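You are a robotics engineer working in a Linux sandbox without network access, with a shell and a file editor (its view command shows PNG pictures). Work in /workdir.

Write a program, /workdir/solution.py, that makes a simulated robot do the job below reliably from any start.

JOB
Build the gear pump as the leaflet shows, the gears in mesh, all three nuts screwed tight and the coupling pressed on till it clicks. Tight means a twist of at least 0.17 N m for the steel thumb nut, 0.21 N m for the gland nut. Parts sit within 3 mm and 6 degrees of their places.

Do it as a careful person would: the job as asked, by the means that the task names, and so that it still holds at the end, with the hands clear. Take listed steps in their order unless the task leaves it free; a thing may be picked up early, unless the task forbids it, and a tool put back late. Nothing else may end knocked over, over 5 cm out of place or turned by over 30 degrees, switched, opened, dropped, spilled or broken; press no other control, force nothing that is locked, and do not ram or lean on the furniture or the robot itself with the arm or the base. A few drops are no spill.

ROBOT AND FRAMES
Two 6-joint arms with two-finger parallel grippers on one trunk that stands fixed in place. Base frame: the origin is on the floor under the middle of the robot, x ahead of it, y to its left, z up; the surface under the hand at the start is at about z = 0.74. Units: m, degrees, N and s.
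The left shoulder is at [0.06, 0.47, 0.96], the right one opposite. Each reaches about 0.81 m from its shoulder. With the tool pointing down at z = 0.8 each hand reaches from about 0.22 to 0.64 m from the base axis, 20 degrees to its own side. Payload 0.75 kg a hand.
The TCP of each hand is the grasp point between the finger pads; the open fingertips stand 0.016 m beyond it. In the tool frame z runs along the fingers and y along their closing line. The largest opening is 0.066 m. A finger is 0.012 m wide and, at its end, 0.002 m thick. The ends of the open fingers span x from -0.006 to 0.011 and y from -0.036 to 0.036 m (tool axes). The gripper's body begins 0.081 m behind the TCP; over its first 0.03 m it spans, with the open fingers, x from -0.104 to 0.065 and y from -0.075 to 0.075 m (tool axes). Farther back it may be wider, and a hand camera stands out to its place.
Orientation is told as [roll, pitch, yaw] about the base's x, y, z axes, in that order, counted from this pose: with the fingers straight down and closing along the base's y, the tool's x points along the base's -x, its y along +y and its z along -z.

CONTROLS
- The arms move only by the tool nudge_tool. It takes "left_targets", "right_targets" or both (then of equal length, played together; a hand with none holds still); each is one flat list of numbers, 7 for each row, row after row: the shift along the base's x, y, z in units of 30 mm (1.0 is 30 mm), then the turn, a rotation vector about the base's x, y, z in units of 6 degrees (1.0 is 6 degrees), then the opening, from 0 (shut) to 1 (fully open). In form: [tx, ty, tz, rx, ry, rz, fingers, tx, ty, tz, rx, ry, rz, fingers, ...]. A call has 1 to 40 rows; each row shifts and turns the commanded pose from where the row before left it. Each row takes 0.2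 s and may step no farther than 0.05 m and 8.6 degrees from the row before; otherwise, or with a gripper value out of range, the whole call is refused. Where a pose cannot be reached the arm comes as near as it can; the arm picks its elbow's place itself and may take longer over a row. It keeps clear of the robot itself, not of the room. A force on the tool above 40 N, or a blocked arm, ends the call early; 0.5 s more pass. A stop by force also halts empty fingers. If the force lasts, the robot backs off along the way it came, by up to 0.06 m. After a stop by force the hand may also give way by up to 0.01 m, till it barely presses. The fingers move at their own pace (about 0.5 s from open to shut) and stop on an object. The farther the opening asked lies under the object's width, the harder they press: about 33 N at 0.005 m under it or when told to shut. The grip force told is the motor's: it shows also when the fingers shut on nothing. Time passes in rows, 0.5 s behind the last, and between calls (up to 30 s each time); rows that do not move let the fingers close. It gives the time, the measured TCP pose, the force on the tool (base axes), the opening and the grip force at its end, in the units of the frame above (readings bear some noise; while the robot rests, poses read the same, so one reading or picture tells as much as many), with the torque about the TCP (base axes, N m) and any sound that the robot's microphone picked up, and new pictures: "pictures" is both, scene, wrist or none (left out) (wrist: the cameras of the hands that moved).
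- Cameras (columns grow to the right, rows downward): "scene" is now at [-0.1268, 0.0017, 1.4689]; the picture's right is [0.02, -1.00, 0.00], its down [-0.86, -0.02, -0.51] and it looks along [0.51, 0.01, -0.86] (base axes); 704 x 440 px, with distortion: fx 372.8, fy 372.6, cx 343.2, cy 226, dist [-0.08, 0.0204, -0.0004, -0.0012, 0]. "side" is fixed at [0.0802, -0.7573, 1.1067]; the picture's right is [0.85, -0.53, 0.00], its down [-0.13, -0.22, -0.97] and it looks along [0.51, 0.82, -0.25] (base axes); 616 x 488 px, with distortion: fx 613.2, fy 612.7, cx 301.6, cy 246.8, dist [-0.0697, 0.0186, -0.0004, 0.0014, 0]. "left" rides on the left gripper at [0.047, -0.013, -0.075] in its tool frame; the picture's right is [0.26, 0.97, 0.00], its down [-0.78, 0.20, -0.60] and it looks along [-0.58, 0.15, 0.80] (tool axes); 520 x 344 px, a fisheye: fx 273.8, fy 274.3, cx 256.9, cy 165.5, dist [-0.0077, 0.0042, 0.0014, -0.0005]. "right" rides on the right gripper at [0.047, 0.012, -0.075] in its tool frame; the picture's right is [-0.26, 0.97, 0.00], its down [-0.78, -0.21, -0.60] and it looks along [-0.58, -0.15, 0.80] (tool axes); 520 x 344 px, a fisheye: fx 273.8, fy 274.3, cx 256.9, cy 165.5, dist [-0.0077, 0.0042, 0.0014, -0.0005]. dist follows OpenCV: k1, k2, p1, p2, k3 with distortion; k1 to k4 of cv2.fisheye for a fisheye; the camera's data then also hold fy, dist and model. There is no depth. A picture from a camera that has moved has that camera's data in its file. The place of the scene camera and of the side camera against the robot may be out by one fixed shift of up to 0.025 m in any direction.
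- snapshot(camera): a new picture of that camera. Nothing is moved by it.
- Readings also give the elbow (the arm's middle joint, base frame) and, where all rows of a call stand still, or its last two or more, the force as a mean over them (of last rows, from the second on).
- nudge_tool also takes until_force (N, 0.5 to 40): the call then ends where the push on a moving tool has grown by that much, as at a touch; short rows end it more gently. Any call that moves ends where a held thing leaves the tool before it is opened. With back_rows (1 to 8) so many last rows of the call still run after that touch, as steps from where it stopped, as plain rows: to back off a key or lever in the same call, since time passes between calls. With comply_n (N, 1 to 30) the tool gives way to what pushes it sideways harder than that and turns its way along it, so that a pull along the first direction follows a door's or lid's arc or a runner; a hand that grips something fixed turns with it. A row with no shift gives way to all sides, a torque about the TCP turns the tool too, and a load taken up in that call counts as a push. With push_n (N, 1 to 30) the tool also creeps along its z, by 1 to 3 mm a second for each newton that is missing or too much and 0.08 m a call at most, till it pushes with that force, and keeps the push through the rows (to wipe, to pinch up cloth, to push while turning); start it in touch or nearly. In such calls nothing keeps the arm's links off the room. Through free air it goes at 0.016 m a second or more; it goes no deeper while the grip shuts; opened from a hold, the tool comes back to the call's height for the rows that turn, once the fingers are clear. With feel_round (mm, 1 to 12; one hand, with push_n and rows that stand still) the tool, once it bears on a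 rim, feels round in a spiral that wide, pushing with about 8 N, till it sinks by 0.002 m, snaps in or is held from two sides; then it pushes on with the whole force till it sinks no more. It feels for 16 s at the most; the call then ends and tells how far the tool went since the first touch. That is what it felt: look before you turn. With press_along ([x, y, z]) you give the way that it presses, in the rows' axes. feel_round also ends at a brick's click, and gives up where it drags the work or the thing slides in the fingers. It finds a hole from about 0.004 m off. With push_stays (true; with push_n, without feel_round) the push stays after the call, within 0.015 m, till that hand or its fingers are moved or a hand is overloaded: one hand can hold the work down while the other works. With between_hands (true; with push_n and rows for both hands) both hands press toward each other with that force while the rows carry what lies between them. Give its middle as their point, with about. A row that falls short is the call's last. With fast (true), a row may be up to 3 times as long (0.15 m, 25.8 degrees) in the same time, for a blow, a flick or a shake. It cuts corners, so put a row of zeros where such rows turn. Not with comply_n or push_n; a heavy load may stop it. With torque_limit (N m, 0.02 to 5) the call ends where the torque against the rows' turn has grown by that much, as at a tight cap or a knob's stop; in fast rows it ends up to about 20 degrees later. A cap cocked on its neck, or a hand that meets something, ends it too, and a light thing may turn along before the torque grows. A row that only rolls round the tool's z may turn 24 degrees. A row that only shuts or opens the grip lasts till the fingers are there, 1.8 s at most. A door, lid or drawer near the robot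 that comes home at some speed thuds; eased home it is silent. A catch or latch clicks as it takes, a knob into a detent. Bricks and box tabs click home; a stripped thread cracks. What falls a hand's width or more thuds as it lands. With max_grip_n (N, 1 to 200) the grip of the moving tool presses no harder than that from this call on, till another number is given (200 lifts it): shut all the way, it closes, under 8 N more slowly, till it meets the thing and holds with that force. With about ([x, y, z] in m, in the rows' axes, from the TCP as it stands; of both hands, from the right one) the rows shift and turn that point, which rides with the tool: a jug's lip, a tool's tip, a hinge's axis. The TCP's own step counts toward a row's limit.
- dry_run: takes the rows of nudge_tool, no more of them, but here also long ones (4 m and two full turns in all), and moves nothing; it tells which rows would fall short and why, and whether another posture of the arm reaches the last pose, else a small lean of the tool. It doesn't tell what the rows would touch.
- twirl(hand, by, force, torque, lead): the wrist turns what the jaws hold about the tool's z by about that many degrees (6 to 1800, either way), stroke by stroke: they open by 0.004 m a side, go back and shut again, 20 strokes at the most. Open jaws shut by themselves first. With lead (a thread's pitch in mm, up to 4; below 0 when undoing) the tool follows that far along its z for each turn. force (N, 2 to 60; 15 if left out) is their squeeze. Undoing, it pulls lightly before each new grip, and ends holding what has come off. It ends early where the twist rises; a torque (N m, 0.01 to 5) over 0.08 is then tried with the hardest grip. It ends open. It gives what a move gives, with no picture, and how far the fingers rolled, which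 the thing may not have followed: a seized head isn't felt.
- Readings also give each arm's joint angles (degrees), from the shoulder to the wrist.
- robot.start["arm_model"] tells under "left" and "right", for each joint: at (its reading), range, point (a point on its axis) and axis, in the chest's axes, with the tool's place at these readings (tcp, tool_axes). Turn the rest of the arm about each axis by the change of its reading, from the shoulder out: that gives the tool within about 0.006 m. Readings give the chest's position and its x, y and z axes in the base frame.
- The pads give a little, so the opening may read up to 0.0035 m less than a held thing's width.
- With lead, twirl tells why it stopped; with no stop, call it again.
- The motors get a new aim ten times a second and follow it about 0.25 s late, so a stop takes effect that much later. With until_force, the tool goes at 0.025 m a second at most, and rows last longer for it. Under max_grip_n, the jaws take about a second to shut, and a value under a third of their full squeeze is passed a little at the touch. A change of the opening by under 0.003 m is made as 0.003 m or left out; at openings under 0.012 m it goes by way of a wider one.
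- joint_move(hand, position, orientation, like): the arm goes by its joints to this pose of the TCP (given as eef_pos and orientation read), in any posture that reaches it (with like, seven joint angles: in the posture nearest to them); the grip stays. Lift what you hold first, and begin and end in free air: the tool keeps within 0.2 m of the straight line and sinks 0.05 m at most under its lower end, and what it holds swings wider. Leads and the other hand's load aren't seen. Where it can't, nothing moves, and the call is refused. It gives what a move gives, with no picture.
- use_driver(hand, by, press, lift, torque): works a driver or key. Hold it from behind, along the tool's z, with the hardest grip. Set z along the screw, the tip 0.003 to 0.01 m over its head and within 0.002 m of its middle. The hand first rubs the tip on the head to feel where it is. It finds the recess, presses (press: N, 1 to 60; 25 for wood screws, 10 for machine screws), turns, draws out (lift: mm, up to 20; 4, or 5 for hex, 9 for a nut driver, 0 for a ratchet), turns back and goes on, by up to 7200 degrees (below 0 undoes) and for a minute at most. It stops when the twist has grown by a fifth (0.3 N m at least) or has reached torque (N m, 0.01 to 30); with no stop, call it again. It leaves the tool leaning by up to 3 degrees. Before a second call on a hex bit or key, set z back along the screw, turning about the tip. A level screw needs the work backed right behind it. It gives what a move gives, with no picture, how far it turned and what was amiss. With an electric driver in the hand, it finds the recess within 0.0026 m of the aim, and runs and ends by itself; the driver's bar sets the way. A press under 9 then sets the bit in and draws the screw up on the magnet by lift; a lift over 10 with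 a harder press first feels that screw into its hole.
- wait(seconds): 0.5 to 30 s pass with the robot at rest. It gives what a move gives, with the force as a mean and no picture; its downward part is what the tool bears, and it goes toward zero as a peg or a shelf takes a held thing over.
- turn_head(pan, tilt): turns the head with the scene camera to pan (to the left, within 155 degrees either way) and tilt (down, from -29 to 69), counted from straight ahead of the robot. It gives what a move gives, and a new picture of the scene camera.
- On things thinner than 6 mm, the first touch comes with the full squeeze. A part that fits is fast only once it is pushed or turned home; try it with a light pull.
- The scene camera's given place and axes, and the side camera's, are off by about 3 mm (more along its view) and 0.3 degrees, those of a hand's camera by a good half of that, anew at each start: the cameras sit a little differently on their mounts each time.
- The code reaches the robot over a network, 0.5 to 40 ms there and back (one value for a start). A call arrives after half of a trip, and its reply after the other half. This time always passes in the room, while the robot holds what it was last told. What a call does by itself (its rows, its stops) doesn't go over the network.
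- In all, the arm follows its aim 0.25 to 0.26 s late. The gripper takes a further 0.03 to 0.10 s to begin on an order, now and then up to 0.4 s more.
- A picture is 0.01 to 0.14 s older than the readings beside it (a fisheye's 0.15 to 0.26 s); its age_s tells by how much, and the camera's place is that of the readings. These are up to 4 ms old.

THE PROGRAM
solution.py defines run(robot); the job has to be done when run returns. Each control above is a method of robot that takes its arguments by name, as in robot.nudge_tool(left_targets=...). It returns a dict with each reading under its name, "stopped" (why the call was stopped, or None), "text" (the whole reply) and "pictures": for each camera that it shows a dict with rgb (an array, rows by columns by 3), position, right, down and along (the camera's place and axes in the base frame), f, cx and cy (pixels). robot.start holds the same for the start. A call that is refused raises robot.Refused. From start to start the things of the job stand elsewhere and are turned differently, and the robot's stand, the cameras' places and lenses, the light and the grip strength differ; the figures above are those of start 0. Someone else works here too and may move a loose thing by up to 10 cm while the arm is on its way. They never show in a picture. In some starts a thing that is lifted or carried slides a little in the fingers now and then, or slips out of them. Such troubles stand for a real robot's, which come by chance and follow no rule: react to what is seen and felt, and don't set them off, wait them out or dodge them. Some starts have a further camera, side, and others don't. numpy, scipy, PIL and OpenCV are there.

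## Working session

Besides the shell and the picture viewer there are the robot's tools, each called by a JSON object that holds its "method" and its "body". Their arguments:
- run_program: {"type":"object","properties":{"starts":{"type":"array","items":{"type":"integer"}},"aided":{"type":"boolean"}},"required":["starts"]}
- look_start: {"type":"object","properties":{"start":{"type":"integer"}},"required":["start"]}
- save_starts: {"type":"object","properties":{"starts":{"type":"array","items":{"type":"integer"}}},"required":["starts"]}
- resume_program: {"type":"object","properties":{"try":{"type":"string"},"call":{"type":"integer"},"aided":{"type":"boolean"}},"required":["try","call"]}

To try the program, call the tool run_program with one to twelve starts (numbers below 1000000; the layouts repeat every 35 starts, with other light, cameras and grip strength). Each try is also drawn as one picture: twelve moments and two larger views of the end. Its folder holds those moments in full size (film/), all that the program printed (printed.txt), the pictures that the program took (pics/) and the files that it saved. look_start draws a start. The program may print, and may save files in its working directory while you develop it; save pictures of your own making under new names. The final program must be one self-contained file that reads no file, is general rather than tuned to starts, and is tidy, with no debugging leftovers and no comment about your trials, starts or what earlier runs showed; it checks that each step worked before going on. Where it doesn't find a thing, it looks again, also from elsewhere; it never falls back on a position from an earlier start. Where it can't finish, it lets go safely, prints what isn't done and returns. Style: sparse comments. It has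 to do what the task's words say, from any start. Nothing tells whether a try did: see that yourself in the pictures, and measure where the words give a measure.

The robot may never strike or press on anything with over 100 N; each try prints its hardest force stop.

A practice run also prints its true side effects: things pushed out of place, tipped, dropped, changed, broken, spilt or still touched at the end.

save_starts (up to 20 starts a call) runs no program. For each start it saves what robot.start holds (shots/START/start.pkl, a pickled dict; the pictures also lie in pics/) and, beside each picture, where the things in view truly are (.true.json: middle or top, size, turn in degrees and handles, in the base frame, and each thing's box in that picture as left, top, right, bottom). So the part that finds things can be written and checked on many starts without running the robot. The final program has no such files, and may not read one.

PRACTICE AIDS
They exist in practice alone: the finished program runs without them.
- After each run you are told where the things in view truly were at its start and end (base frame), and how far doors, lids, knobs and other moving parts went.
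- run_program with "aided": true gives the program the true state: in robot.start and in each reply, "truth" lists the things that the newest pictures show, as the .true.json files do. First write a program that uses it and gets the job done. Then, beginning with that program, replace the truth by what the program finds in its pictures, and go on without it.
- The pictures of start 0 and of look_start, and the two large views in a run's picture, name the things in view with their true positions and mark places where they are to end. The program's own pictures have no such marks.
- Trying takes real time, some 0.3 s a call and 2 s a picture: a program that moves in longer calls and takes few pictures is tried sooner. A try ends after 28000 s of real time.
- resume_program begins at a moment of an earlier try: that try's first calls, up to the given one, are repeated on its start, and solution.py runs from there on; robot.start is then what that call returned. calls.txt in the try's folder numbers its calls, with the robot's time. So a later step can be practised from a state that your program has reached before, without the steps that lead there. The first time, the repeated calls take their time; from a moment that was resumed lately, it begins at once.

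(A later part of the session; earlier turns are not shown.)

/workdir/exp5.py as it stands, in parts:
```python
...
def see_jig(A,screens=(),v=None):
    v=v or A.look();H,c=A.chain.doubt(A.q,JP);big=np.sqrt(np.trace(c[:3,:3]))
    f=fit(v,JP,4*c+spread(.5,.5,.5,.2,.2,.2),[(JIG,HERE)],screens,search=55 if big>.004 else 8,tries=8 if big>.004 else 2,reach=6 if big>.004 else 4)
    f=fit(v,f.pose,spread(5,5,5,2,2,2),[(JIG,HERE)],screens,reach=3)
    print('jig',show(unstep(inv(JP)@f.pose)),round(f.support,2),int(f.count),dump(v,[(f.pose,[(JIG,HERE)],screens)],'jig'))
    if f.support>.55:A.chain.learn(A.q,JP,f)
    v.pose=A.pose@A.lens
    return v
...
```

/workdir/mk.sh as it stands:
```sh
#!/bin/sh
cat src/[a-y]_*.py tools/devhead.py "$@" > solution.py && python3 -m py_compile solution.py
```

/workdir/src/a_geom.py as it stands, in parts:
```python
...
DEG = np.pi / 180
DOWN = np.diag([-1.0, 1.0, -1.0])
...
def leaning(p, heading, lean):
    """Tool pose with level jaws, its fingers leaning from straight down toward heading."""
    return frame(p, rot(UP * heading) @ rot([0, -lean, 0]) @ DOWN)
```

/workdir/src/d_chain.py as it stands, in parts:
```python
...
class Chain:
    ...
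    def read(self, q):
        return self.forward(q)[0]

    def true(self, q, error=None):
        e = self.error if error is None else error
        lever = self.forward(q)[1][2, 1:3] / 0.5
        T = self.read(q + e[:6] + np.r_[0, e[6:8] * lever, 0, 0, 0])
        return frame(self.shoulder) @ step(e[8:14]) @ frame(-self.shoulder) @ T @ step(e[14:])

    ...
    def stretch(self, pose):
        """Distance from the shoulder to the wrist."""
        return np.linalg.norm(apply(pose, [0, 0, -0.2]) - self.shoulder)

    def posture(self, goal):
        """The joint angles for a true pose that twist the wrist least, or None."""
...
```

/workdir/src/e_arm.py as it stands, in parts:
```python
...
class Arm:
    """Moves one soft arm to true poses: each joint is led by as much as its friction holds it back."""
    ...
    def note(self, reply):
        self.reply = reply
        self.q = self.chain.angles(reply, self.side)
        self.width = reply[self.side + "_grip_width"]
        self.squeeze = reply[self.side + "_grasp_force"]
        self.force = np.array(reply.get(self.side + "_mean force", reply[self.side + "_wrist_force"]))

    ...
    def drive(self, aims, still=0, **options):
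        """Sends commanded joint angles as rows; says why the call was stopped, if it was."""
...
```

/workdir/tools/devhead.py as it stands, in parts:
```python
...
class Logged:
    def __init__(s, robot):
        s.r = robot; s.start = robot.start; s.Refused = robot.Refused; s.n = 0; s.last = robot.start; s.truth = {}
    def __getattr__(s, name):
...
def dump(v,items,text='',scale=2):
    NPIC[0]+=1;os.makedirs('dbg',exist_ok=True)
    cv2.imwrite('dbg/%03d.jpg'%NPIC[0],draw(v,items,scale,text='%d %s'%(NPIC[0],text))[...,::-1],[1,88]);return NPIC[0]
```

View /workdir/start0/pics/000_scene.png

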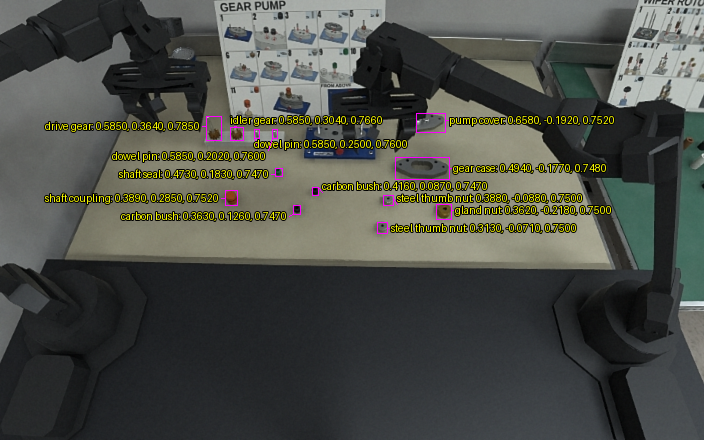

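```bash
cd /workdir; python3 -c "
import json
d=json.load(open('shots/0/pics/000_scene.true.json'))
print(d.keys())
for t in d['things']: print(t)
"; ls runs runs/009* pics | head -80; cat runs/009*/printed.txt | head -30
```

```text
dict_keys(['time_s', 'things'])
{'name': 'dowel pin', 'centre': [0.585, 0.25, 0.76], 'size': [0.008, 0.008, 0.037], 'yaw': -90.0, 'tilt': 0, 'foot_top_z': [0.742, 0.779], 'box': [254, 129, 259, 138]}
{'name': 'dowel pin', 'centre': [0.585, 0.202, 0.76], 'size': [0.008, 0.008, 0.037], 'yaw': -90.0, 'tilt': 0, 'foot_top_z': [0.742, 0.779], 'box': [272, 129, 277, 138]}
{'name': 'carbon bush', 'centre': [0.416, 0.087, 0.747], 'size': [0.016, 0.015, 0.014], 'yaw': -119.0, 'tilt': 0, 'foot_top_z': [0.74, 0.754], 'box': [312, 187, 318, 195]}
{'name': 'carbon bush', 'centre': [0.363, 0.126, 0.747], 'size': [0.016, 0.015, 0.014], 'yaw': -54.0, 'tilt': 0, 'foot_top_z': [0.74, 0.754], 'box': [293, 205, 300, 214]}
{'name': 'gear case', 'centre': [0.494, -0.177, 0.748], 'size': [0.134, 0.056, 0.016], 'yaw': -93.0, 'tilt': 0, 'foot_top_z': [0.74, 0.756], 'box': [395, 157, 449, 179]}
{'name': 'drive gear', 'centre': [0.585, 0.364, 0.785], 'size': [0.03, 0.028, 0.082], 'yaw': -79.0, 'tilt': 0, 'foot_top_z': [0.744, 0.826], 'box': [206, 116, 221, 140]}
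{'name': 'idler gear', 'centre': [0.585, 0.304, 0.766], 'size': [0.03, 0.028, 0.044], 'yaw': -79.0, 'tilt': 0, 'foot_top_z': [0.744, 0.787], 'box': [230, 127, 243, 140]}
{'name': 'pump cover', 'centre': [0.658, -0.192, 0.752], 'size': [0.134, 0.056, 0.024], 'yaw': -77.0, 'tilt': 0, 'foot_top_z': [0.74, 0.764], 'box': [416, 113, 445, 132]}
{'name': 'shaft seal', 'centre': [0.473, 0.183, 0.747], 'size': [0.015, 0.014, 0.014], 'yaw': -88.0, 'tilt': 0, 'foot_top_z': [0.74, 0.754], 'box': [275, 168, 282, 176]}
{'name': 'steel thumb nut', 'centre': [0.388, -0.088, 0.75], 'size': [0.022, 0.022, 0.02], 'yaw': -84.0, 'tilt': 0, 'foot_top_z': [0.74, 0.76], 'box': [383, 195, 393, 205]}
{'name': 'steel thumb nut', 'centre': [0.313, -0.071, 0.75], 'size': [0.022, 0.022, 0.02], 'yaw': -68.0, 'tilt': 0, 'foot_top_z': [0.74, 0.76], 'box': [377, 222, 387, 233]}
{'name': 'gland nut', 'centre': [0.362, -0.218, 0.75], 'size': [0.03, 0.03, 0.02], 'yaw': -69.0, 'tilt': 0, 'foot_top_z': [0.74, 0.76], 'box': [436, 204, 451, 219]}
{'name': 'shaft coupling', 'centre': [0.389, 0.285, 0.752], 'size': [0.025, 0.025, 0.024], 'yaw': -64.0, 'tilt': 0, 'foot_top_z': [0.74, 0.764], 'box': [225, 190, 237, 205]}
pics:
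l.png
m.png

runs:
003_start4
004_start0
005_start0
006_start0
007_start0
007_start1
007_start2
007_start3
008_start1
009_start0
009_start1

runs/009_start0:
calls.txt
film
film.png
pics
printed.txt
solution.py

runs/009_start1:
calls.txt
film
film.png
pics
printed.txt
solution.py
calib      2 4.0 [ -2.86   1.45 -12.33] [1.03 0.9  0.14] lead [-0.05 -0.25 -1.23 -0.02 -0.1  -0.5 ] F [-12.9  11.3  -0.5] w 0.0661 0.0
Traceback (most recent call last):
  File "solution.py", line 727, in run
    calibrate(L)
    ~~~~~~~~~^^^
  File "solution.py", line 722, in calibrate
    A.jump(A.chain.posture(G));report(A,G,'calib');A.drive([],1);see_jig(A)
                                                                 ~~~~~~~^^^
  File "solution.py", line 707, in see_jig
    v=v or A.look();H,c=A.chain.doubt(A.q,JP);big=np.sqrt(np.trace(c[:3,:3]))
           ~~~~~~^^
  File "solution.py", line 581, in look
    self.note(self.robot.snapshot(camera=self.side))
    ~~~~~~~~~^^^^^^^^^^^^^^^^^^^^^^^^^^^^^^^^^^^^^^^
  File "solution.py", line 562, in note
    self.q = self.chain.angles(reply, self.side)
             ~~~~~~~~~~~~~~~~~^^^^^^^^^^^^^^^^^^
  File "solution.py", line 492, in angles
    q = np.array(reply[side + "_joint angles"])[self.JOINTS] * DEG
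                 ~~~~~^^^^^^^^^^^^^^^^^^^^^^^^
KeyError: 'left_joint angles'
calib      2 3.9 [ -3.45   0.37 -12.04] [ 1.    0.9  -0.27] lead [-0.14 -0.29 -1.1  -0.08 -0.17 -0.18] F [-12.5  12.1  -0.1] w 0.066 0.0
Traceback (most recent call last):
```

```bash
cd /workdir; python3 - <<'E'
import re
s=open('src/e_arm.py').read()
s=s.replace('''        self.note(self.robot.snapshot(camera=self.side))
''','''        self.drive([], still=1, pictures="wrist")
''')
open('src/e_arm.py','w').write(s)
s=open('exp5.py').read()
s=s.replace("A.drive([],1);see_jig(A)","see_jig(A)")
open('exp5.py','w').write(s)
s=open('tools/devhead.py').read()
s=s.replace("s.Refused = robot.Refused;","s.Refused = robot.Refused;")
open('tools/devhead.py','w').write(s)
E
./mk.sh exp5.py
```

```text
(no output)
```

{"method": "run_program", "body": {"starts": [0,1], "aided": true}}

```text
start 0: the program ran to its end; ended at 131 s after 77 calls; force stops 5, the hardest at 75 N; side effects: none; picture: runs/010_start0/film.png
truly, at the start (base frame, m): dowel pin middle [0.585, 0.25, 0.76], turned -90.0 degrees; dowel pin middle [0.585, 0.202, 0.76], turned -90.0 degrees; carbon bush middle [0.416, 0.087, 0.747], turned -119.0 degrees; carbon bush middle [0.363, 0.126, 0.747], turned -54.0 degrees; gear case middle [0.494, -0.177, 0.748], turned -93.0 degrees; drive gear middle [0.585, 0.364, 0.785], turned -79.0 degrees; idler gear middle [0.585, 0.304, 0.766], turned -79.0 degrees; pump cover middle [0.658, -0.192, 0.752], turned -77.0 degrees; shaft seal middle [0.473, 0.183, 0.747], turned -88.0 degrees; steel thumb nut middle [0.388, -0.088, 0.75], turned -84.0 degrees; steel thumb nut middle [0.313, -0.071, 0.75], turned -68.0 degrees; gland nut middle [0.362, -0.218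, 0.75], turned -69.0 degrees; shaft coupling middle [0.389, 0.285, 0.752], turned -64.0 degrees
truly, at the end (base frame, m): dowel pin middle [0.585, 0.25, 0.76], turned -90.0 degrees; dowel pin middle [0.585, 0.202, 0.76], turned -90.0 degrees; carbon bush middle [0.579, 0.046, 0.789], turned -101.0 degrees; carbon bush middle [0.363, 0.126, 0.747], turned -54.0 degrees; gear case middle [0.494, -0.177, 0.748], turned -93.0 degrees; drive gear middle [0.585, 0.364, 0.785], turned -79.0 degrees; idler gear middle [0.585, 0.304, 0.766], turned -79.0 degrees; pump cover middle [0.658, -0.192, 0.752], turned -77.0 degrees; shaft seal middle [0.473, 0.183, 0.747], turned -88.0 degrees; steel thumb nut middle [0.388, -0.088, 0.75], turned -84.0 degrees; steel thumb nut middle [0.313, -0.071, 0.75], turned -68.0 degrees; gland nut middle [0.362, -0.218, 0.75], turned -69.0 degrees; shaft coupling middle [0.389, 0.285, 0.752], turned -64.0 degrees; gear pump leaflet middle [0.759, 0.129, 0.873], turned -86.0 degrees
st at 56 N / stopped in row 7 (left hand): the force on the tool passed its limit at 53 N (the readings are from after the stop); the commanded pose is now the measured one
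-0.003     69 122.8 [106.4   32.02  10.27] [-41.02  -3.8   35.58] lead [0. 0. 0. 0. 0. 0.] F [-1.8  2.3 -0.5] w 0.0 0.2
   # 70 nudge_tool stopped in row 3 (left hand): the force on the tool passed its limit at 61 N (the readings are from after the stop); the commanded pose is now the measured one | stops so far: 4, the hardest at 61 N / stopped in row 3 (left hand): the force on the tool passed its limit at 61 N (the readings are from after the stop); the commanded pose is now the measured one
-0.004     70 124.2 [107.02  29.07  17.27] [-39.92  -8.12  32.48] lead [0. 0. 0. 0. 0. 0.] F [-6.2  5.   5.2] w 0.0 0.0
   # 71 nudge_tool None | stops so far: 4, the hardest at 61 N
jig [-0.41  0.33 -0.95  0.12  0.02  0.16] 0.94 50 25
held [ 0.51 -1.53  0.98  1.14  0.68  0.  ] 0.3203708791609063 26
   # 72 nudge_tool None | stops so far: 4, the hardest at 61 N
   # 73 nudge_tool None | stops so far: 4, the hardest at 61 N
   # 74 nudge_tool None | stops so far: 4, the hardest at 61 N
[{'name': 'carbon bush', 'centre': [0.579, 0.046, 0.789], 'size': [0.016, 0.015, 0.014], 'yaw': -101.0, 'tilt': 0, 'foot_top_z': [0.782, 0.796]}, {'name': 'carbon bush', 'centre': [0.363, 0.126, 0.747], 'size': [0.016, 0.015, 0.014], 'yaw': -54.0, 'tilt': 0, 'foot_top_z': [0.74, 0.754]}]
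   # 75 nudge_tool stopped in row 5 (left hand): the force on the tool passed its limit at 75 N (the readings are from after the stop); the commanded pose is now the measured one | left hand out of reach, approached as far as the arm can: row 4 (row 4: joint 4 at its end (1 is at the shoulder); short by 0.02 m and 3.0 degrees) / stops so far: 5, the hardest at 75 N / stopped in row 5 (left hand): the force on the tool passed its limit at 75 N (the readings are from after the stop); the commanded pose is now the measured one
   # 76 nudge_tool None | stops so far: 5, the hardest at 75 N
   # 77 nudge_tool None | stops so far: 5, the hardest at 75 N
[{'name': 'carbon bush', 'centre': [0.579, 0.046, 0.789], 'size': [0.016, 0.015, 0.014], 'yaw': -101.0, 'tilt': 0, 'foot_top_z': [0.782, 0.796]}, {'name': 'carbon bush', 'centre': [0.363, 0.126, 0.747], 'size': [0.016, 0.015, 0.014], 'yaw': -54.0, 'tilt': 0, 'foot_top_z': [0.74, 0.754]}]
[[   1.67   -2.78    6.51  169.96   27.01  -48.7 ]
 [  -1.07   -9.7   -21.78   47.28    0.87 -166.97]]

start 1: the program crashed; ended at 31 s after 22 calls; force stops 0; side effects: none; picture: runs/010_start1/film.png
truly, at the start (base frame, m): dowel pin middle [0.585, 0.25, 0.76], turned -90.0 degrees; dowel pin middle [0.585, 0.202, 0.76], turned -90.0 degrees; carbon bush middle [0.387, 0.159, 0.747], turned -94.0 degrees; carbon bush middle [0.509, 0.17, 0.747], turned -68.0 degrees; gear case middle [0.494, -0.134, 0.748], turned -99.0 degrees; drive gear middle [0.585, 0.364, 0.785], turned -79.0 degrees; idler gear middle [0.585, 0.304, 0.766], turned -79.0 degrees; pump cover middle [0.642, -0.192, 0.752], turned -85.0 degrees; shaft seal middle [0.517, 0.283, 0.747], turned -63.0 degrees; steel thumb nut middle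 [0.422, -0.124, 0.75], turned -103.0 degrees; steel thumb nut middle [0.359, -0.165, 0.75], turned -108.0 degrees; gland nut middle [0.358, -0.248, 0.75], turned -76.0 degrees; shaft coupling middle [0.405, 0.337, 0.752], turned -57.0 degrees
truly, at the end (base frame, m): dowel pin middle [0.585, 0.25, 0.76], turned -90.0 degrees; dowel pin middle [0.585, 0.202, 0.76], turned -90.0 degrees; carbon bush middle [0.387, 0.159, 0.747], turned -94.0 degrees; carbon bush middle [0.509, 0.17, 0.747], turned -68.0 degrees; gear case middle [0.494, -0.134, 0.748], turned -99.0 degrees; drive gear middle [0.585, 0.364, 0.785], turned -79.0 degrees; idler gear middle [0.585, 0.304, 0.766], turned -79.0 degrees; pump cover middle [0.642, -0.192, 0.752], turned -85.0 degrees; shaft seal middle [0.517, 0.283, 0.747], turned -63.0 degrees; steel thumb nut middle [0.422, -0.124, 0.75], turned -103.0 degrees; steel thumb nut middle [0.359, -0.165, 0.75], turned -108.0 degrees; gland nut middle [0.358, -0.248, 0.75], turned -76.0 degrees; shaft coupling middle [0.405, 0.337, 0.752], turned -57.0 degrees
m can: row 1 (row 1: the arm can't take that pose from this posture; short by 0.014 m and 6.0 degrees)
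near       14 18.7 [-11.1    9.92  46.8 ] [ 0.32  0.15 -0.07] lead [  -0.23   12.75   -3.57  251.69    7.29 -251.54] F [0.5 0.7 2.2] w 0.0341 0.0
at         15 23.6 [-36.59  29.22  19.13] [5.91 8.35 0.2 ] lead [  -0.09   13.59   -5.12  302.33    2.53 -303.13] F [-4.3  3.8  3.1] w 0.0341 0.0
   # 16 nudge_tool None | left hand out of reach, approached as far as the arm can: row 12 (row 12: the arm can't take that pose from this posture; short by 0.018 m and 5.0 degrees)
at         16 26.9 [-17.8   10.26  42.84] [-0.06  1.48 -0.58] lead [  -0.11   16.24   -5.86  217.43    8.21 -217.65] F [ 2.8 -2.3 -2.3] w 0.0341 0.0
bush [-0.74  0.71 -0.48  0.01 -0.02 -0.  ] 0.8039726105317113 6
shut       18 28.7 [-18.01  10.85  42.71] [-0.07  1.64 -0.28] lead [  -0.1    16.28   -5.91  219.22    8.33 -219.76] F [ 1.9  -2.1  -2.12] w 0.0 26.4
held [ 0.61 -0.27  0.01  0.05 -1.36  0.  ] 0.9051606479016874 7
   # 20 nudge_tool None | left hand out of reach, approached as far as the arm can: row 1 (row 1: the arm can't take that pose from this posture; short by 0.024 m and 7.0 degrees)
held [ 0.49 -0.49 -0.02  0.41 -1.47  0.  ] 0.8384307989426769 8
stretch 0.5396988535876899
Traceback (most recent call last):
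  File "solution.py", line 750, in run
    L.jump(L.chain.posture(over(.07)));report(L,over(.07),'above',held[:3,3])
    ~~~~~~^^^^^^^^^^^^^^^^^^^^^^^^^^^^
  File "solution.py", line 647, in jump
    self.note(self.robot.joint_move(
              ~~~~~~~~~~~~~~~~~~~~~^
  File "solution.py", line 672, in call
    r = f(**k); s.n += 1; s.last = r
Refused: it found no way there; nothing moved
```

```bash
cd /workdir; cut -c1-260 runs/010_start0/printed.txt | head -60; echo; cut -c1-260 runs/010_start1/printed.txt | head -20
```

```text
calib      2 4.0 [ -1.84   1.86 -11.94] [ 0.96  0.96 -0.09] lead [ 0.09 -0.42 -0.83 -0.16 -0.32 -0.12] F [-13.1  11.4  -0.5] w 0.0661 0.0
jig [-4.74  0.52 -1.6   0.42  0.72 -1.91] 0.87 399 1
calib      4 6.5 [ -2.63  -0.25 -11.22] [ 0.82  0.89 -0.1 ] lead [-0.08 -0.63 -0.26 -0.28 -0.54  0.16] F [-10.1  11.4  -0.3] w 0.0661 0.0
jig [ 0.15 -0.66 -0.19 -0.13 -0.03  0.05] 0.85 406 2
calib      6 9.1 [ -0.65   2.2  -12.53] [0.76 1.07 0.47] lead [-0.   -0.63 -0.4   0.32 -0.42 -0.63] F [-16.7  12.   -1.8] w 0.0661 0.1
jig [-0.34  0.49  0.35  0.08  0.39 -0.2 ] 0.89 412 3
calib      8 11.2 [ -2.41   0.47 -10.35] [ 0.66  1.   -0.34] lead [ 0.02 -2.44  0.13 -0.34  0.24  0.46] F [ 16.8 -15.3  -2.6] w 0.0661 0.1
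jig [-0.42 -0.64 -0.39  0.02 -0.14  0.06] 0.88 417 4
[array([0.42, 0.09, 0.74]), array([0.36, 0.13, 0.74])]
hover      12 16.8 [-2.3   4.35 -8.25] [1.06 0.86 0.1 ] lead [ 0.02 -0.19  0.15  1.81 -0.7  -1.72] F [ 1.1 -1.3  4.2] w 0.0339 0.1
[ 46.63  30.89 111.35   3.69   5.12  -5.61]
bush [ 0.21 -1.42 -0.4   0.01 -0.01 -0.  ] 0.7103035315555731 5
near       14 18.7 [-1.75  1.67 -3.43] [ 0.45  0.29 -0.17] lead [ 0.11 -0.15 -0.74  1.06 -0.6  -0.81] F [-5.   4.3  4.3] w 0.0339 0.1
at         15 19.6 [-0.38 -0.08 -1.99] [ 0.05  0.08 -0.07] lead [ 0.1  -0.33 -0.61 -1.19 -0.43  1.38] F [-5.9  3.9  4.3] w 0.0339 0.0
at         16 20.3 [-1.76  1.19 -3.14] [ 0.25  0.4  -0.09] lead [ 0.1  -1.93  0.04 -4.63  0.1   4.67] F [ 6.  -6.5 -6.3] w 0.0339 0.1
bush [ 0.39 -0.37 -0.08  0.07  0.01  0.  ] 0.762927529615474 6
shut       18 22.0 [-1.57  2.16 -3.11] [ 0.49  0.28 -0.26] lead [ 0.16 -1.86 -0.04 -1.96  0.03  2.33] F [ 5.83 -5.54 -3.16] w 0.0142 33.3
held [ 0.36  0.26  1.1   0.71  0.77 -0.  ] 0.696515247294589 7
held [0.61 0.15 1.01 0.82 0.74 0.  ] 0.7238194468409239 8
stretch 0.5506506009069898
above      22 27.1 [-0.13  0.84 -1.64] [-0.09  0.31  0.33] lead [ 0.03 -0.3  -1.09 -0.56  0.13  0.23] F [-11.7  10.1   0.3] w 0.0142 33.2
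15         23 28.6 [ 1.02  1.06 -2.71] [0.09 0.11 0.35] lead [ 0.13 -0.59  0.25 -0.17 -0.55  0.05] F [-0.4  0.9  3.7] w 0.0142 32.6
jig [ 0.08  0.08 -0.15  0.03  0.09  0.11] 0.76 343 9
held [ 0.66 -0.27  0.81  0.7   1.01 -0.  ] 0.6779818295144509 10
0.008      25 30.5 [-0.16 -0.2  -1.42] [0.15 0.07 0.01] lead [-0.   -1.93  0.36 -0.15 -0.68  0.13] F [ 9.4 -7.8 -1.8] w 0.0142 33.4
0.004      26 31.2 [ 2.49  2.74 -1.99] [ 1.47 -1.36 -0.98] lead [-0.11 -0.63  0.02 -0.14 -0.17 -0.12] F [-1.   0.4  2.1] w 0.0142 33.4
0.002      27 32.2 [3.22 3.19 0.69] [ 0.54 -0.78  0.75] lead [-0.06 -0.64 -1.02 -0.2   0.2   0.45] F [-8.9  9.1  1.7] w 0.0142 33.1
0.002      28 33.1 [4.47 3.51 1.9 ] [ 0.4  -0.86  1.42] lead [-0.08 -0.69 -0.77  0.4  -0.06 -0.55] F [-9.4  8.1  1.3] w 0.0142 33.3
jig [-0.1  -0.3   0.18 -0.02  0.1  -0.03] 0.73 292 11
held [-0.31  0.39  0.24  0.19 -0.4  -0.  ] 0.6505757905551158 12
-0.001     30 35.4 [3.26 4.66 1.  ] [ 0.57 -0.96  1.14] lead [-0.07 -0.33 -0.34  0.76 -0.2  -0.65] F [0.7 0.6 2.9] w 0.0142 33.3
-0.003     31 36.5 [3.91 3.17 2.65] [ 0.2  -1.    1.24] lead [-0.08 -0.34 -1.09  0.49  0.01 -0.65] F [-9.9 10.4  3.3] w 0.0142 33.2
-0.004     32 37.6 [4.41 3.16 3.62] [ 0.28 -0.99  1.09] lead [-0.03 -0.34 -0.87  0.22  0.04 -0.19] F [-7.1  6.8  3.7] w 0.0142 33.1
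jig [-0.18 -0.03  0.04 -0.    0.18  0.02] 0.71 249 13
held [-0.4   0.42  0.21 -0.3   0.27  0.  ] 0.6189278558494514 14
[{'name': 'carbon bush', 'centre': [0.579, 0.046, 0.789], 'size': [0.016, 0.015, 0.014], 'yaw': -101.0, 'tilt': 0, 'foot_top_z': [0.782, 0.796]}, {'name': 'carbon bush', 'centre': [0.363, 0.126, 0.747], 'size': [0.016, 0.015, 0.014], 'yaw': -54.0, 'tilt': 0, '
[{'name': 'carbon bush', 'centre': [0.579, 0.046, 0.789], 'size': [0.016, 0.015, 0.014], 'yaw': -101.0, 'tilt': 0, 'foot_top_z': [0.782, 0.796]}, {'name': 'carbon bush', 'centre': [0.363, 0.126, 0.747], 'size': [0.016, 0.015, 0.014], 'yaw': -54.0, 'tilt': 0, '
hover      42 49.7 [ 3.29 -7.83 10.48] [-2.3  -1.13 -0.36] lead [   0.02    0.09    0.43  180.2    28.89 -180.21] F [ 0.5 -0.1  4.1] w 0.0342 0.1
[ 48.22  22.77 129.66  -3.9  -13.89   2.11]
bush [-0.4  -1.33 -0.23  0.01 -0.02  0.  ] 0.7398121072690181 17
near       44 51.9 [ 1.69 24.14 -8.34] [7.47 0.95 2.54] lead [ 0.07  0.47 -0.81 -1.78 -0.35  2.03] F [-12.2  14.5  19.1] w 0.0339 0.2
at         45 54.7 [-6.79 19.14 -2.93] [ 7.72  7.15 -2.19] lead [   2.22    2.43    1.33  175.99    3.18 -172.43] F [ 6.5  1.  15.4] w 0.0354 3.3
   # 46 nudge_tool None | left hand out of reach, approached as far as the arm can: row 1 (row 1: the arm can't take that pose from this posture; short by 0.022 m and 6.0 degrees)
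at         46 55.4 [-6.8  19.14 -3.02] [ 7.71  7.19 -2.08] lead [  2.59   3.2    2.9   97.67   3.36 -93.44] F [ 5.4  0.1 14.4] w 0.0354 3.0
bush [ 0.23 -0.55 -0.04  0.    0.    0.  ] 0.7798622610455995 18
shut       48 57.1 [ 4.52 30.32 -3.54] [7.02 8.22 2.05] lead [  4.49   3.14   2.94  97.86   2.93 -96.05] F [ 9.3   2.99 14.78] w 0.0 24.1
held [-0.41 -0.16  0.01 -0.14 -0.36 -0.  ] 0.9877872149424873 19
   # 50 nudge_tool None | left hand out of reach, approached as far as the arm can: row 1 (row 1: the arm can't take that pose from this posture; short by 0.024 m and 5.0 degrees)
held [-0.52 -0.15 -0.01 -0.39  0.02  0.  ] 0.9852850812339351 20
stretch 0.5626935046449468
   # 52 joint_move stopped (left hand): the force on the tool passed its limit at 56 N (the readings are from after the stop); the commanded pose is now the measured one | stops so far: 1, the hardest at 56 N / stopped (left hand): the force on the tool passed
above      52 60.5 [-211.29  105.04 -113.3 ] [ 1.63 -0.98 -5.67] lead [0. 0. 0. 0. 0. 0.] F [-11.5  12.5  17.1] w 0.0 0.0
   # 53 nudge_tool None | left hand out of reach, approached as far as the arm can: row 1 (row 1: the arm can't take that pose from this posture; short by 0.022 m and 2.0 degrees) / stops so far: 1, the hardest at 56 N
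15         53 61.3 [-211.12  102.91  -53.11] [ 0.65 -1.08 -6.31] lead [  -4.93   17.67  -67.    196.9    43.15 -192.37] F [ 5.4 -4.8 -6.2] w 0.0 0.0
   # 54 nudge_tool None | stops so far: 1, the hardest at 56 N
jig [0. 0. 0. 0. 0. 0.] 0.0 0 21
held [-1.8   4.56 -2.68 -2.75 -0.69 -0.01] 0.915746248597226 22
   # 55 nudge_tool stopped in row 4 (left hand): the force on the tool passed its limit at 43 N (the readings are from after the stop); the commanded pose is now the measured one | stops so far: 2, the hardest at 56 N / stopped in row 4 (left hand): the force 
0.008      55 63.5 [-214.85  113.12  -56.19] [ 3.38 -0.83 -2.13] lead [0. 0. 0. 0. 0. 0.] F [-1.8 -0.7  5.3] w 0.0 0.0
   # 56 nudge_tool None | stops so far: 2, the hardest at 56 N

calib      2 3.9 [ -3.15   0.28 -11.94] [ 1.09  1.09 -0.15] lead [-0.11 -0.69 -0.3  -0.14 -0.77 -0.26] F [-12.6  12.1  -0.1] w 0.066 0.0
jig [-8.31 -1.05 -3.05 -0.03  2.28 -4.54] 0.95 435 1
calib      4 6.6 [ -2.31   0.3  -11.24] [ 0.71  0.77 -0.17] lead [-0.02 -0.28 -0.96 -0.26 -0.03  0.22] F [-6.8  8.5  0.8] w 0.066 0.0
jig [-0.22 -0.44 -0.09 -0.15  0.08  0.04] 0.95 455 2
calib      6 9.3 [ -1.21   1.97 -12.74] [ 0.85  0.91 -0.06] lead [-0.06 -0.51 -0.68  0.37 -0.28 -0.11] F [-13.1   8.6   0.7] w 0.066 0.1
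jig [ 0.35  0.87  0.56 -0.01  0.   -0.09] 0.95 455 3
calib      8 11.4 [ -2.69   1.68 -12.25] [ 1.03  1.32 -0.15] lead [ 0.07 -2.72  0.25 -0.28 -0.08  0.32] F [ 12.6 -11.7  -3.1] w 0.066 0.0
jig [-0.66 -0.67  0.12 -0.09 -0.06  0.03] 0.96 466 4
[array([0.39, 0.16, 0.74]), array([0.51, 0.17, 0.74])]
   # 12 nudge_tool None | left hand out of reach, approached as far as the arm can: row 4 (row 4: the arm can't take that pose from this posture; short by 0.007 m and 1.0 degrees)
hover      12 17.1 [ 0.76 -2.11 23.5 ] [ 0.38  0.11 -0.25] lead [  -0.08    4.47    1.15  159.37    4.23 -159.19] F [ 2.3 -0.5  3.5] w 0.0341 0.1
[ 42.45  18.06 126.76  19.39   2.12 -23.21]
bush [-0.83  0.38 -0.33  0.01 -0.06  0.  ] 0.8912013725668734 5
   # 14 nudge_tool None | left hand out of reach, approached as far as the arm can: row 1 (row 1: the arm can't take that pose from this posture; short by 0.014 m and 6.0 degrees)
near       14 18.7 [-11.1    9.92  46.8 ] [ 0.32  0.15 -0.07] lead [  -0.23   12.75   -3.57  251.69    7.29 -251.54] F [0.5 0.7 2.2] w 0.0341 0.0
at         15 23.6 [-36.59  29.22  19.13] [5.91 8.35 0.2 ] lead [  -0.09   13.59   -5.12  302.33    2.53 -303.13] F [-4.3  3.8  3.1] w 0.0341 0.0
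   # 16 nudge_tool None | left hand out of reach, approached as far as the arm can: row 12 (row 12: the arm can't take that pose from this posture; short by 0.018 m and 5.0 degrees)
at         16 26.9 [-17.8   10.26  42.84] [-0.06  1.48 -0.58] lead [  -0.11   16.24   -5.86  217.43    8.21 -217.65] F [ 2.8 -2.3 -2.3] w 0.0341 0.0
bush [-0.74  0.71 -0.48  0.01 -0.02 -0.  ] 0.8039726105317113 6
shut       18 28.7 [-18.01  10.85  42.71] [-0.07  1.64 -0.28] lead [  -0.1    16.28   -5.91  219.22    8.33 -219.76] F [ 1.9  -2.1  -2.12] w 0.0 26.4
```

```bash
cd /workdir; cat > exp6.py <<'E'
def jm(A,aim):
    T=A.chain.read(aim)
    A.note(A.robot.joint_move(hand=A.side, position=T[:3, 3].tolist(), like=np.insert(aim / DEG, 2, 0).tolist(),
            orientation=Rotation.from_matrix(T[:3, :3] @ DOWN).as_euler("xyz", degrees=True).tolist()))
    A.aim=aim
def run(robot):
    robot=Logged(robot);rng=np.random.default_rng(int(robot.start['left_eef_pos'][0]*1e4))
    L=Arm(robot,'left');R=Arm(robot,'right');D=[]
    jm(R,R.chain.posture(leaning([.3,-.38,1.],0,0)))
    for A,sg in((L,1),(R,-1)):
        def rec(kind):
            r=A.reply;s=A.side
            D.append(dict(side=s,kind=kind,aim=A.aim.copy(),q=A.q.copy(),F=np.array(r[s+'_wrist_force']),mF=A.force,M=np.array(r[s+'_moment']),t=r['time']))
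        n=0
        while n<7:
            p=np.array([rng.uniform(.32,.57),sg*rng.uniform(0,.36),0]) if n>2 else np.array([.56,sg*rng.uniform(0,.08),0])
            p[2]=.915 if p[0]>.45 else .87
            d=p-A.chain.shoulder;G=leaning(p,np.arctan2(d[1],d[0])+rng.uniform(-45,45)*DEG,rng.uniform(10,45)*DEG)
            q0=A.chain.posture(G)
            if q0 is None or A.chain.stretch(G)>.585 or abs(q0[4])<22*DEG or abs(q0[3])>100*DEG:continue
            n+=1;q0=q0+np.array([0,-1.3,-.4,0,0,0])*DEG
            jm(A,q0);rec('far');A.drive([],3);rec('still')
            amp=np.array([.4,1.9,1.1,.8,.8,.8])*DEG
            for k in range(6):
                jm(A,q0+amp*rng.choice([-1,1],6)*rng.uniform(.8,1.2,6));rec('jump')
                if k%2:A.drive([],3);rec('still')
            for k in range(8):
                a=q0+amp*rng.choice([-1,1],6)*rng.uniform(.8,1.2,6);m=(1,4)[k%2]
                A.drive([A.aim+(a-A.aim)*(i+1)/m for i in range(m)]);rec('rows%d'%m);A.drive([],3);rec('still')
        jm(A,A.chain.posture(leaning([.3,sg*.38,1.],0,0)))
    pickle.dump((D,{k:v for k,v in robot.start.items() if k!='pictures'}),open('log.pkl','wb'))
E
./mk.sh exp6.py
```

```text
(no output)
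```

{"method": "run_program", "body": {"starts": [0,1,2]}}

```text
start 0: the program ran to its end; ended at 393 s after 381 calls; force stops 0; side effects: none; picture: runs/011_start0/film.png
truly, at the start (base frame, m): dowel pin middle [0.585, 0.25, 0.76], turned -90.0 degrees; dowel pin middle [0.585, 0.202, 0.76], turned -90.0 degrees; carbon bush middle [0.416, 0.087, 0.747], turned -119.0 degrees; carbon bush middle [0.363, 0.126, 0.747], turned -54.0 degrees; gear case middle [0.494, -0.177, 0.748], turned -93.0 degrees; drive gear middle [0.585, 0.364, 0.785], turned -79.0 degrees; idler gear middle [0.585, 0.304, 0.766], turned -79.0 degrees; pump cover middle [0.658, -0.192, 0.752], turned -77.0 degrees; shaft seal middle [0.473, 0.183, 0.747], turned -88.0 degrees; steel thumb nut middle [0.388, -0.088, 0.75], turned -84.0 degrees; steel thumb nut middle [0.313, -0.071, 0.75], turned -68.0 degrees; gland nut middle [0.362, -0.218, 0.75], turned -69.0 degrees; shaft coupling middle [0.389, 0.285, 0.752], turned -64.0 degrees
truly, at the end (base frame, m): dowel pin middle [0.585, 0.25, 0.76], turned -90.0 degrees; dowel pin middle [0.585, 0.202, 0.76], turned -90.0 degrees; carbon bush middle [0.416, 0.087, 0.747], turned -119.0 degrees; carbon bush middle [0.363, 0.126, 0.747], turned -54.0 degrees; gear case middle [0.494, -0.177, 0.748], turned -93.0 degrees; drive gear middle [0.585, 0.364, 0.785], turned -79.0 degrees; idler gear middle [0.585, 0.304, 0.766], turned -79.0 degrees; pump cover middle [0.658, -0.192, 0.752], turned -77.0 degrees; shaft seal middle [0.473, 0.183, 0.747], turned -88.0 degrees; steel thumb nut middle [0.388, -0.088, 0.75], turned -84.0 degrees; steel thumb nut middle [0.313, -0.071, 0.75], turned -68.0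 degrees; gland nut middle [0.362, -0.218, 0.75], turned -69.0 degrees; shaft coupling middle [0.389, 0.285, 0.752], turned -64.0 degrees

start 1: the program ran to its end; ended at 408 s after 381 calls; force stops 0; side effects: none; picture: runs/011_start1/film.png
truly, at the start (base frame, m): dowel pin middle [0.585, 0.25, 0.76], turned -90.0 degrees; dowel pin middle [0.585, 0.202, 0.76], turned -90.0 degrees; carbon bush middle [0.387, 0.159, 0.747], turned -94.0 degrees; carbon bush middle [0.509, 0.17, 0.747], turned -68.0 degrees; gear case middle [0.494, -0.134, 0.748], turned -99.0 degrees; drive gear middle [0.585, 0.364, 0.785], turned -79.0 degrees; idler gear middle [0.585, 0.304, 0.766], turned -79.0 degrees; pump cover middle [0.642, -0.192, 0.752], turned -85.0 degrees; shaft seal middle [0.517, 0.283, 0.747], turned -63.0 degrees; steel thumb nut middle [0.422, -0.124, 0.75], turned -103.0 degrees; steel thumb nut middle [0.359, -0.165, 0.75], turned -108.0 degrees; gland nut middle [0.358, -0.248, 0.75], turned -76.0 degrees; shaft coupling middle [0.405, 0.337, 0.752], turned -57.0 degrees
truly, at the end (base frame, m): dowel pin middle [0.585, 0.25, 0.76], turned -90.0 degrees; dowel pin middle [0.585, 0.202, 0.76], turned -90.0 degrees; carbon bush middle [0.387, 0.159, 0.747], turned -94.0 degrees; carbon bush middle [0.509, 0.17, 0.747], turned -68.0 degrees; gear case middle [0.494, -0.134, 0.748], turned -99.0 degrees; drive gear middle [0.585, 0.364, 0.785], turned -79.0 degrees; idler gear middle [0.585, 0.304, 0.766], turned -79.0 degrees; pump cover middle [0.642, -0.192, 0.752], turned -85.0 degrees; shaft seal middle [0.517, 0.283, 0.747], turned -63.0 degrees; steel thumb nut middle [0.422, -0.124, 0.75], turned -103.0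 degrees; steel thumb nut middle [0.359, -0.165, 0.75], turned -108.0 degrees; gland nut middle [0.358, -0.248, 0.75], turned -76.0 degrees; shaft coupling middle [0.405, 0.337, 0.752], turned -57.0 degrees

start 2: the program ran to its end; ended at 397 s after 381 calls; force stops 0; side effects: none; picture: runs/011_start2/film.png
truly, at the start (base frame, m): dowel pin middle [0.585, 0.25, 0.76], turned -90.0 degrees; dowel pin middle [0.585, 0.202, 0.76], turned -90.0 degrees; carbon bush middle [0.459, 0.083, 0.747], turned -53.0 degrees; carbon bush middle [0.53, 0.208, 0.747], turned -87.0 degrees; gear case middle [0.513, -0.19, 0.748], turned -94.0 degrees; drive gear middle [0.585, 0.364, 0.785], turned -79.0 degrees; idler gear middle [0.585, 0.304, 0.766], turned -79.0 degrees; pump cover middle [0.65, -0.183, 0.752], turned -86.0 degrees; shaft seal middle [0.451, 0.297, 0.747], turned -87.0 degrees; steel thumb nut middle [0.412, -0.001, 0.75], turned -94.0 degrees; steel thumb nut middle [0.371, -0.17, 0.75], turned -62.0 degrees; gland nut middle [0.409, -0.269, 0.75], turned -129.0 degrees; shaft coupling middle [0.403, 0.265, 0.752], turned -78.0 degrees
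truly, at the end (base frame, m): dowel pin middle [0.585, 0.25, 0.76], turned -90.0 degrees; dowel pin middle [0.585, 0.202, 0.76], turned -90.0 degrees; carbon bush middle [0.459, 0.083, 0.747], turned -53.0 degrees; carbon bush middle [0.53, 0.208, 0.747], turned -87.0 degrees; gear case middle [0.513, -0.19, 0.748], turned -94.0 degrees; drive gear middle [0.585, 0.364, 0.785], turned -79.0 degrees; idler gear middle [0.585, 0.304, 0.766], turned -79.0 degrees; pump cover middle [0.65, -0.183, 0.752], turned -86.0 degrees; shaft seal middle [0.451, 0.297, 0.747], turned -87.0 degrees; steel thumb nut middle [0.412, -0.001, 0.75], turned -94.0 degrees; steel thumb nut middle [0.371, -0.17, 0.75], turned -62.0 degrees; gland nut middle [0.409, -0.269, 0.75], turned -129.0 degrees; shaft coupling middle [0.403, 0.265, 0.752], turned -78.0 degrees
```

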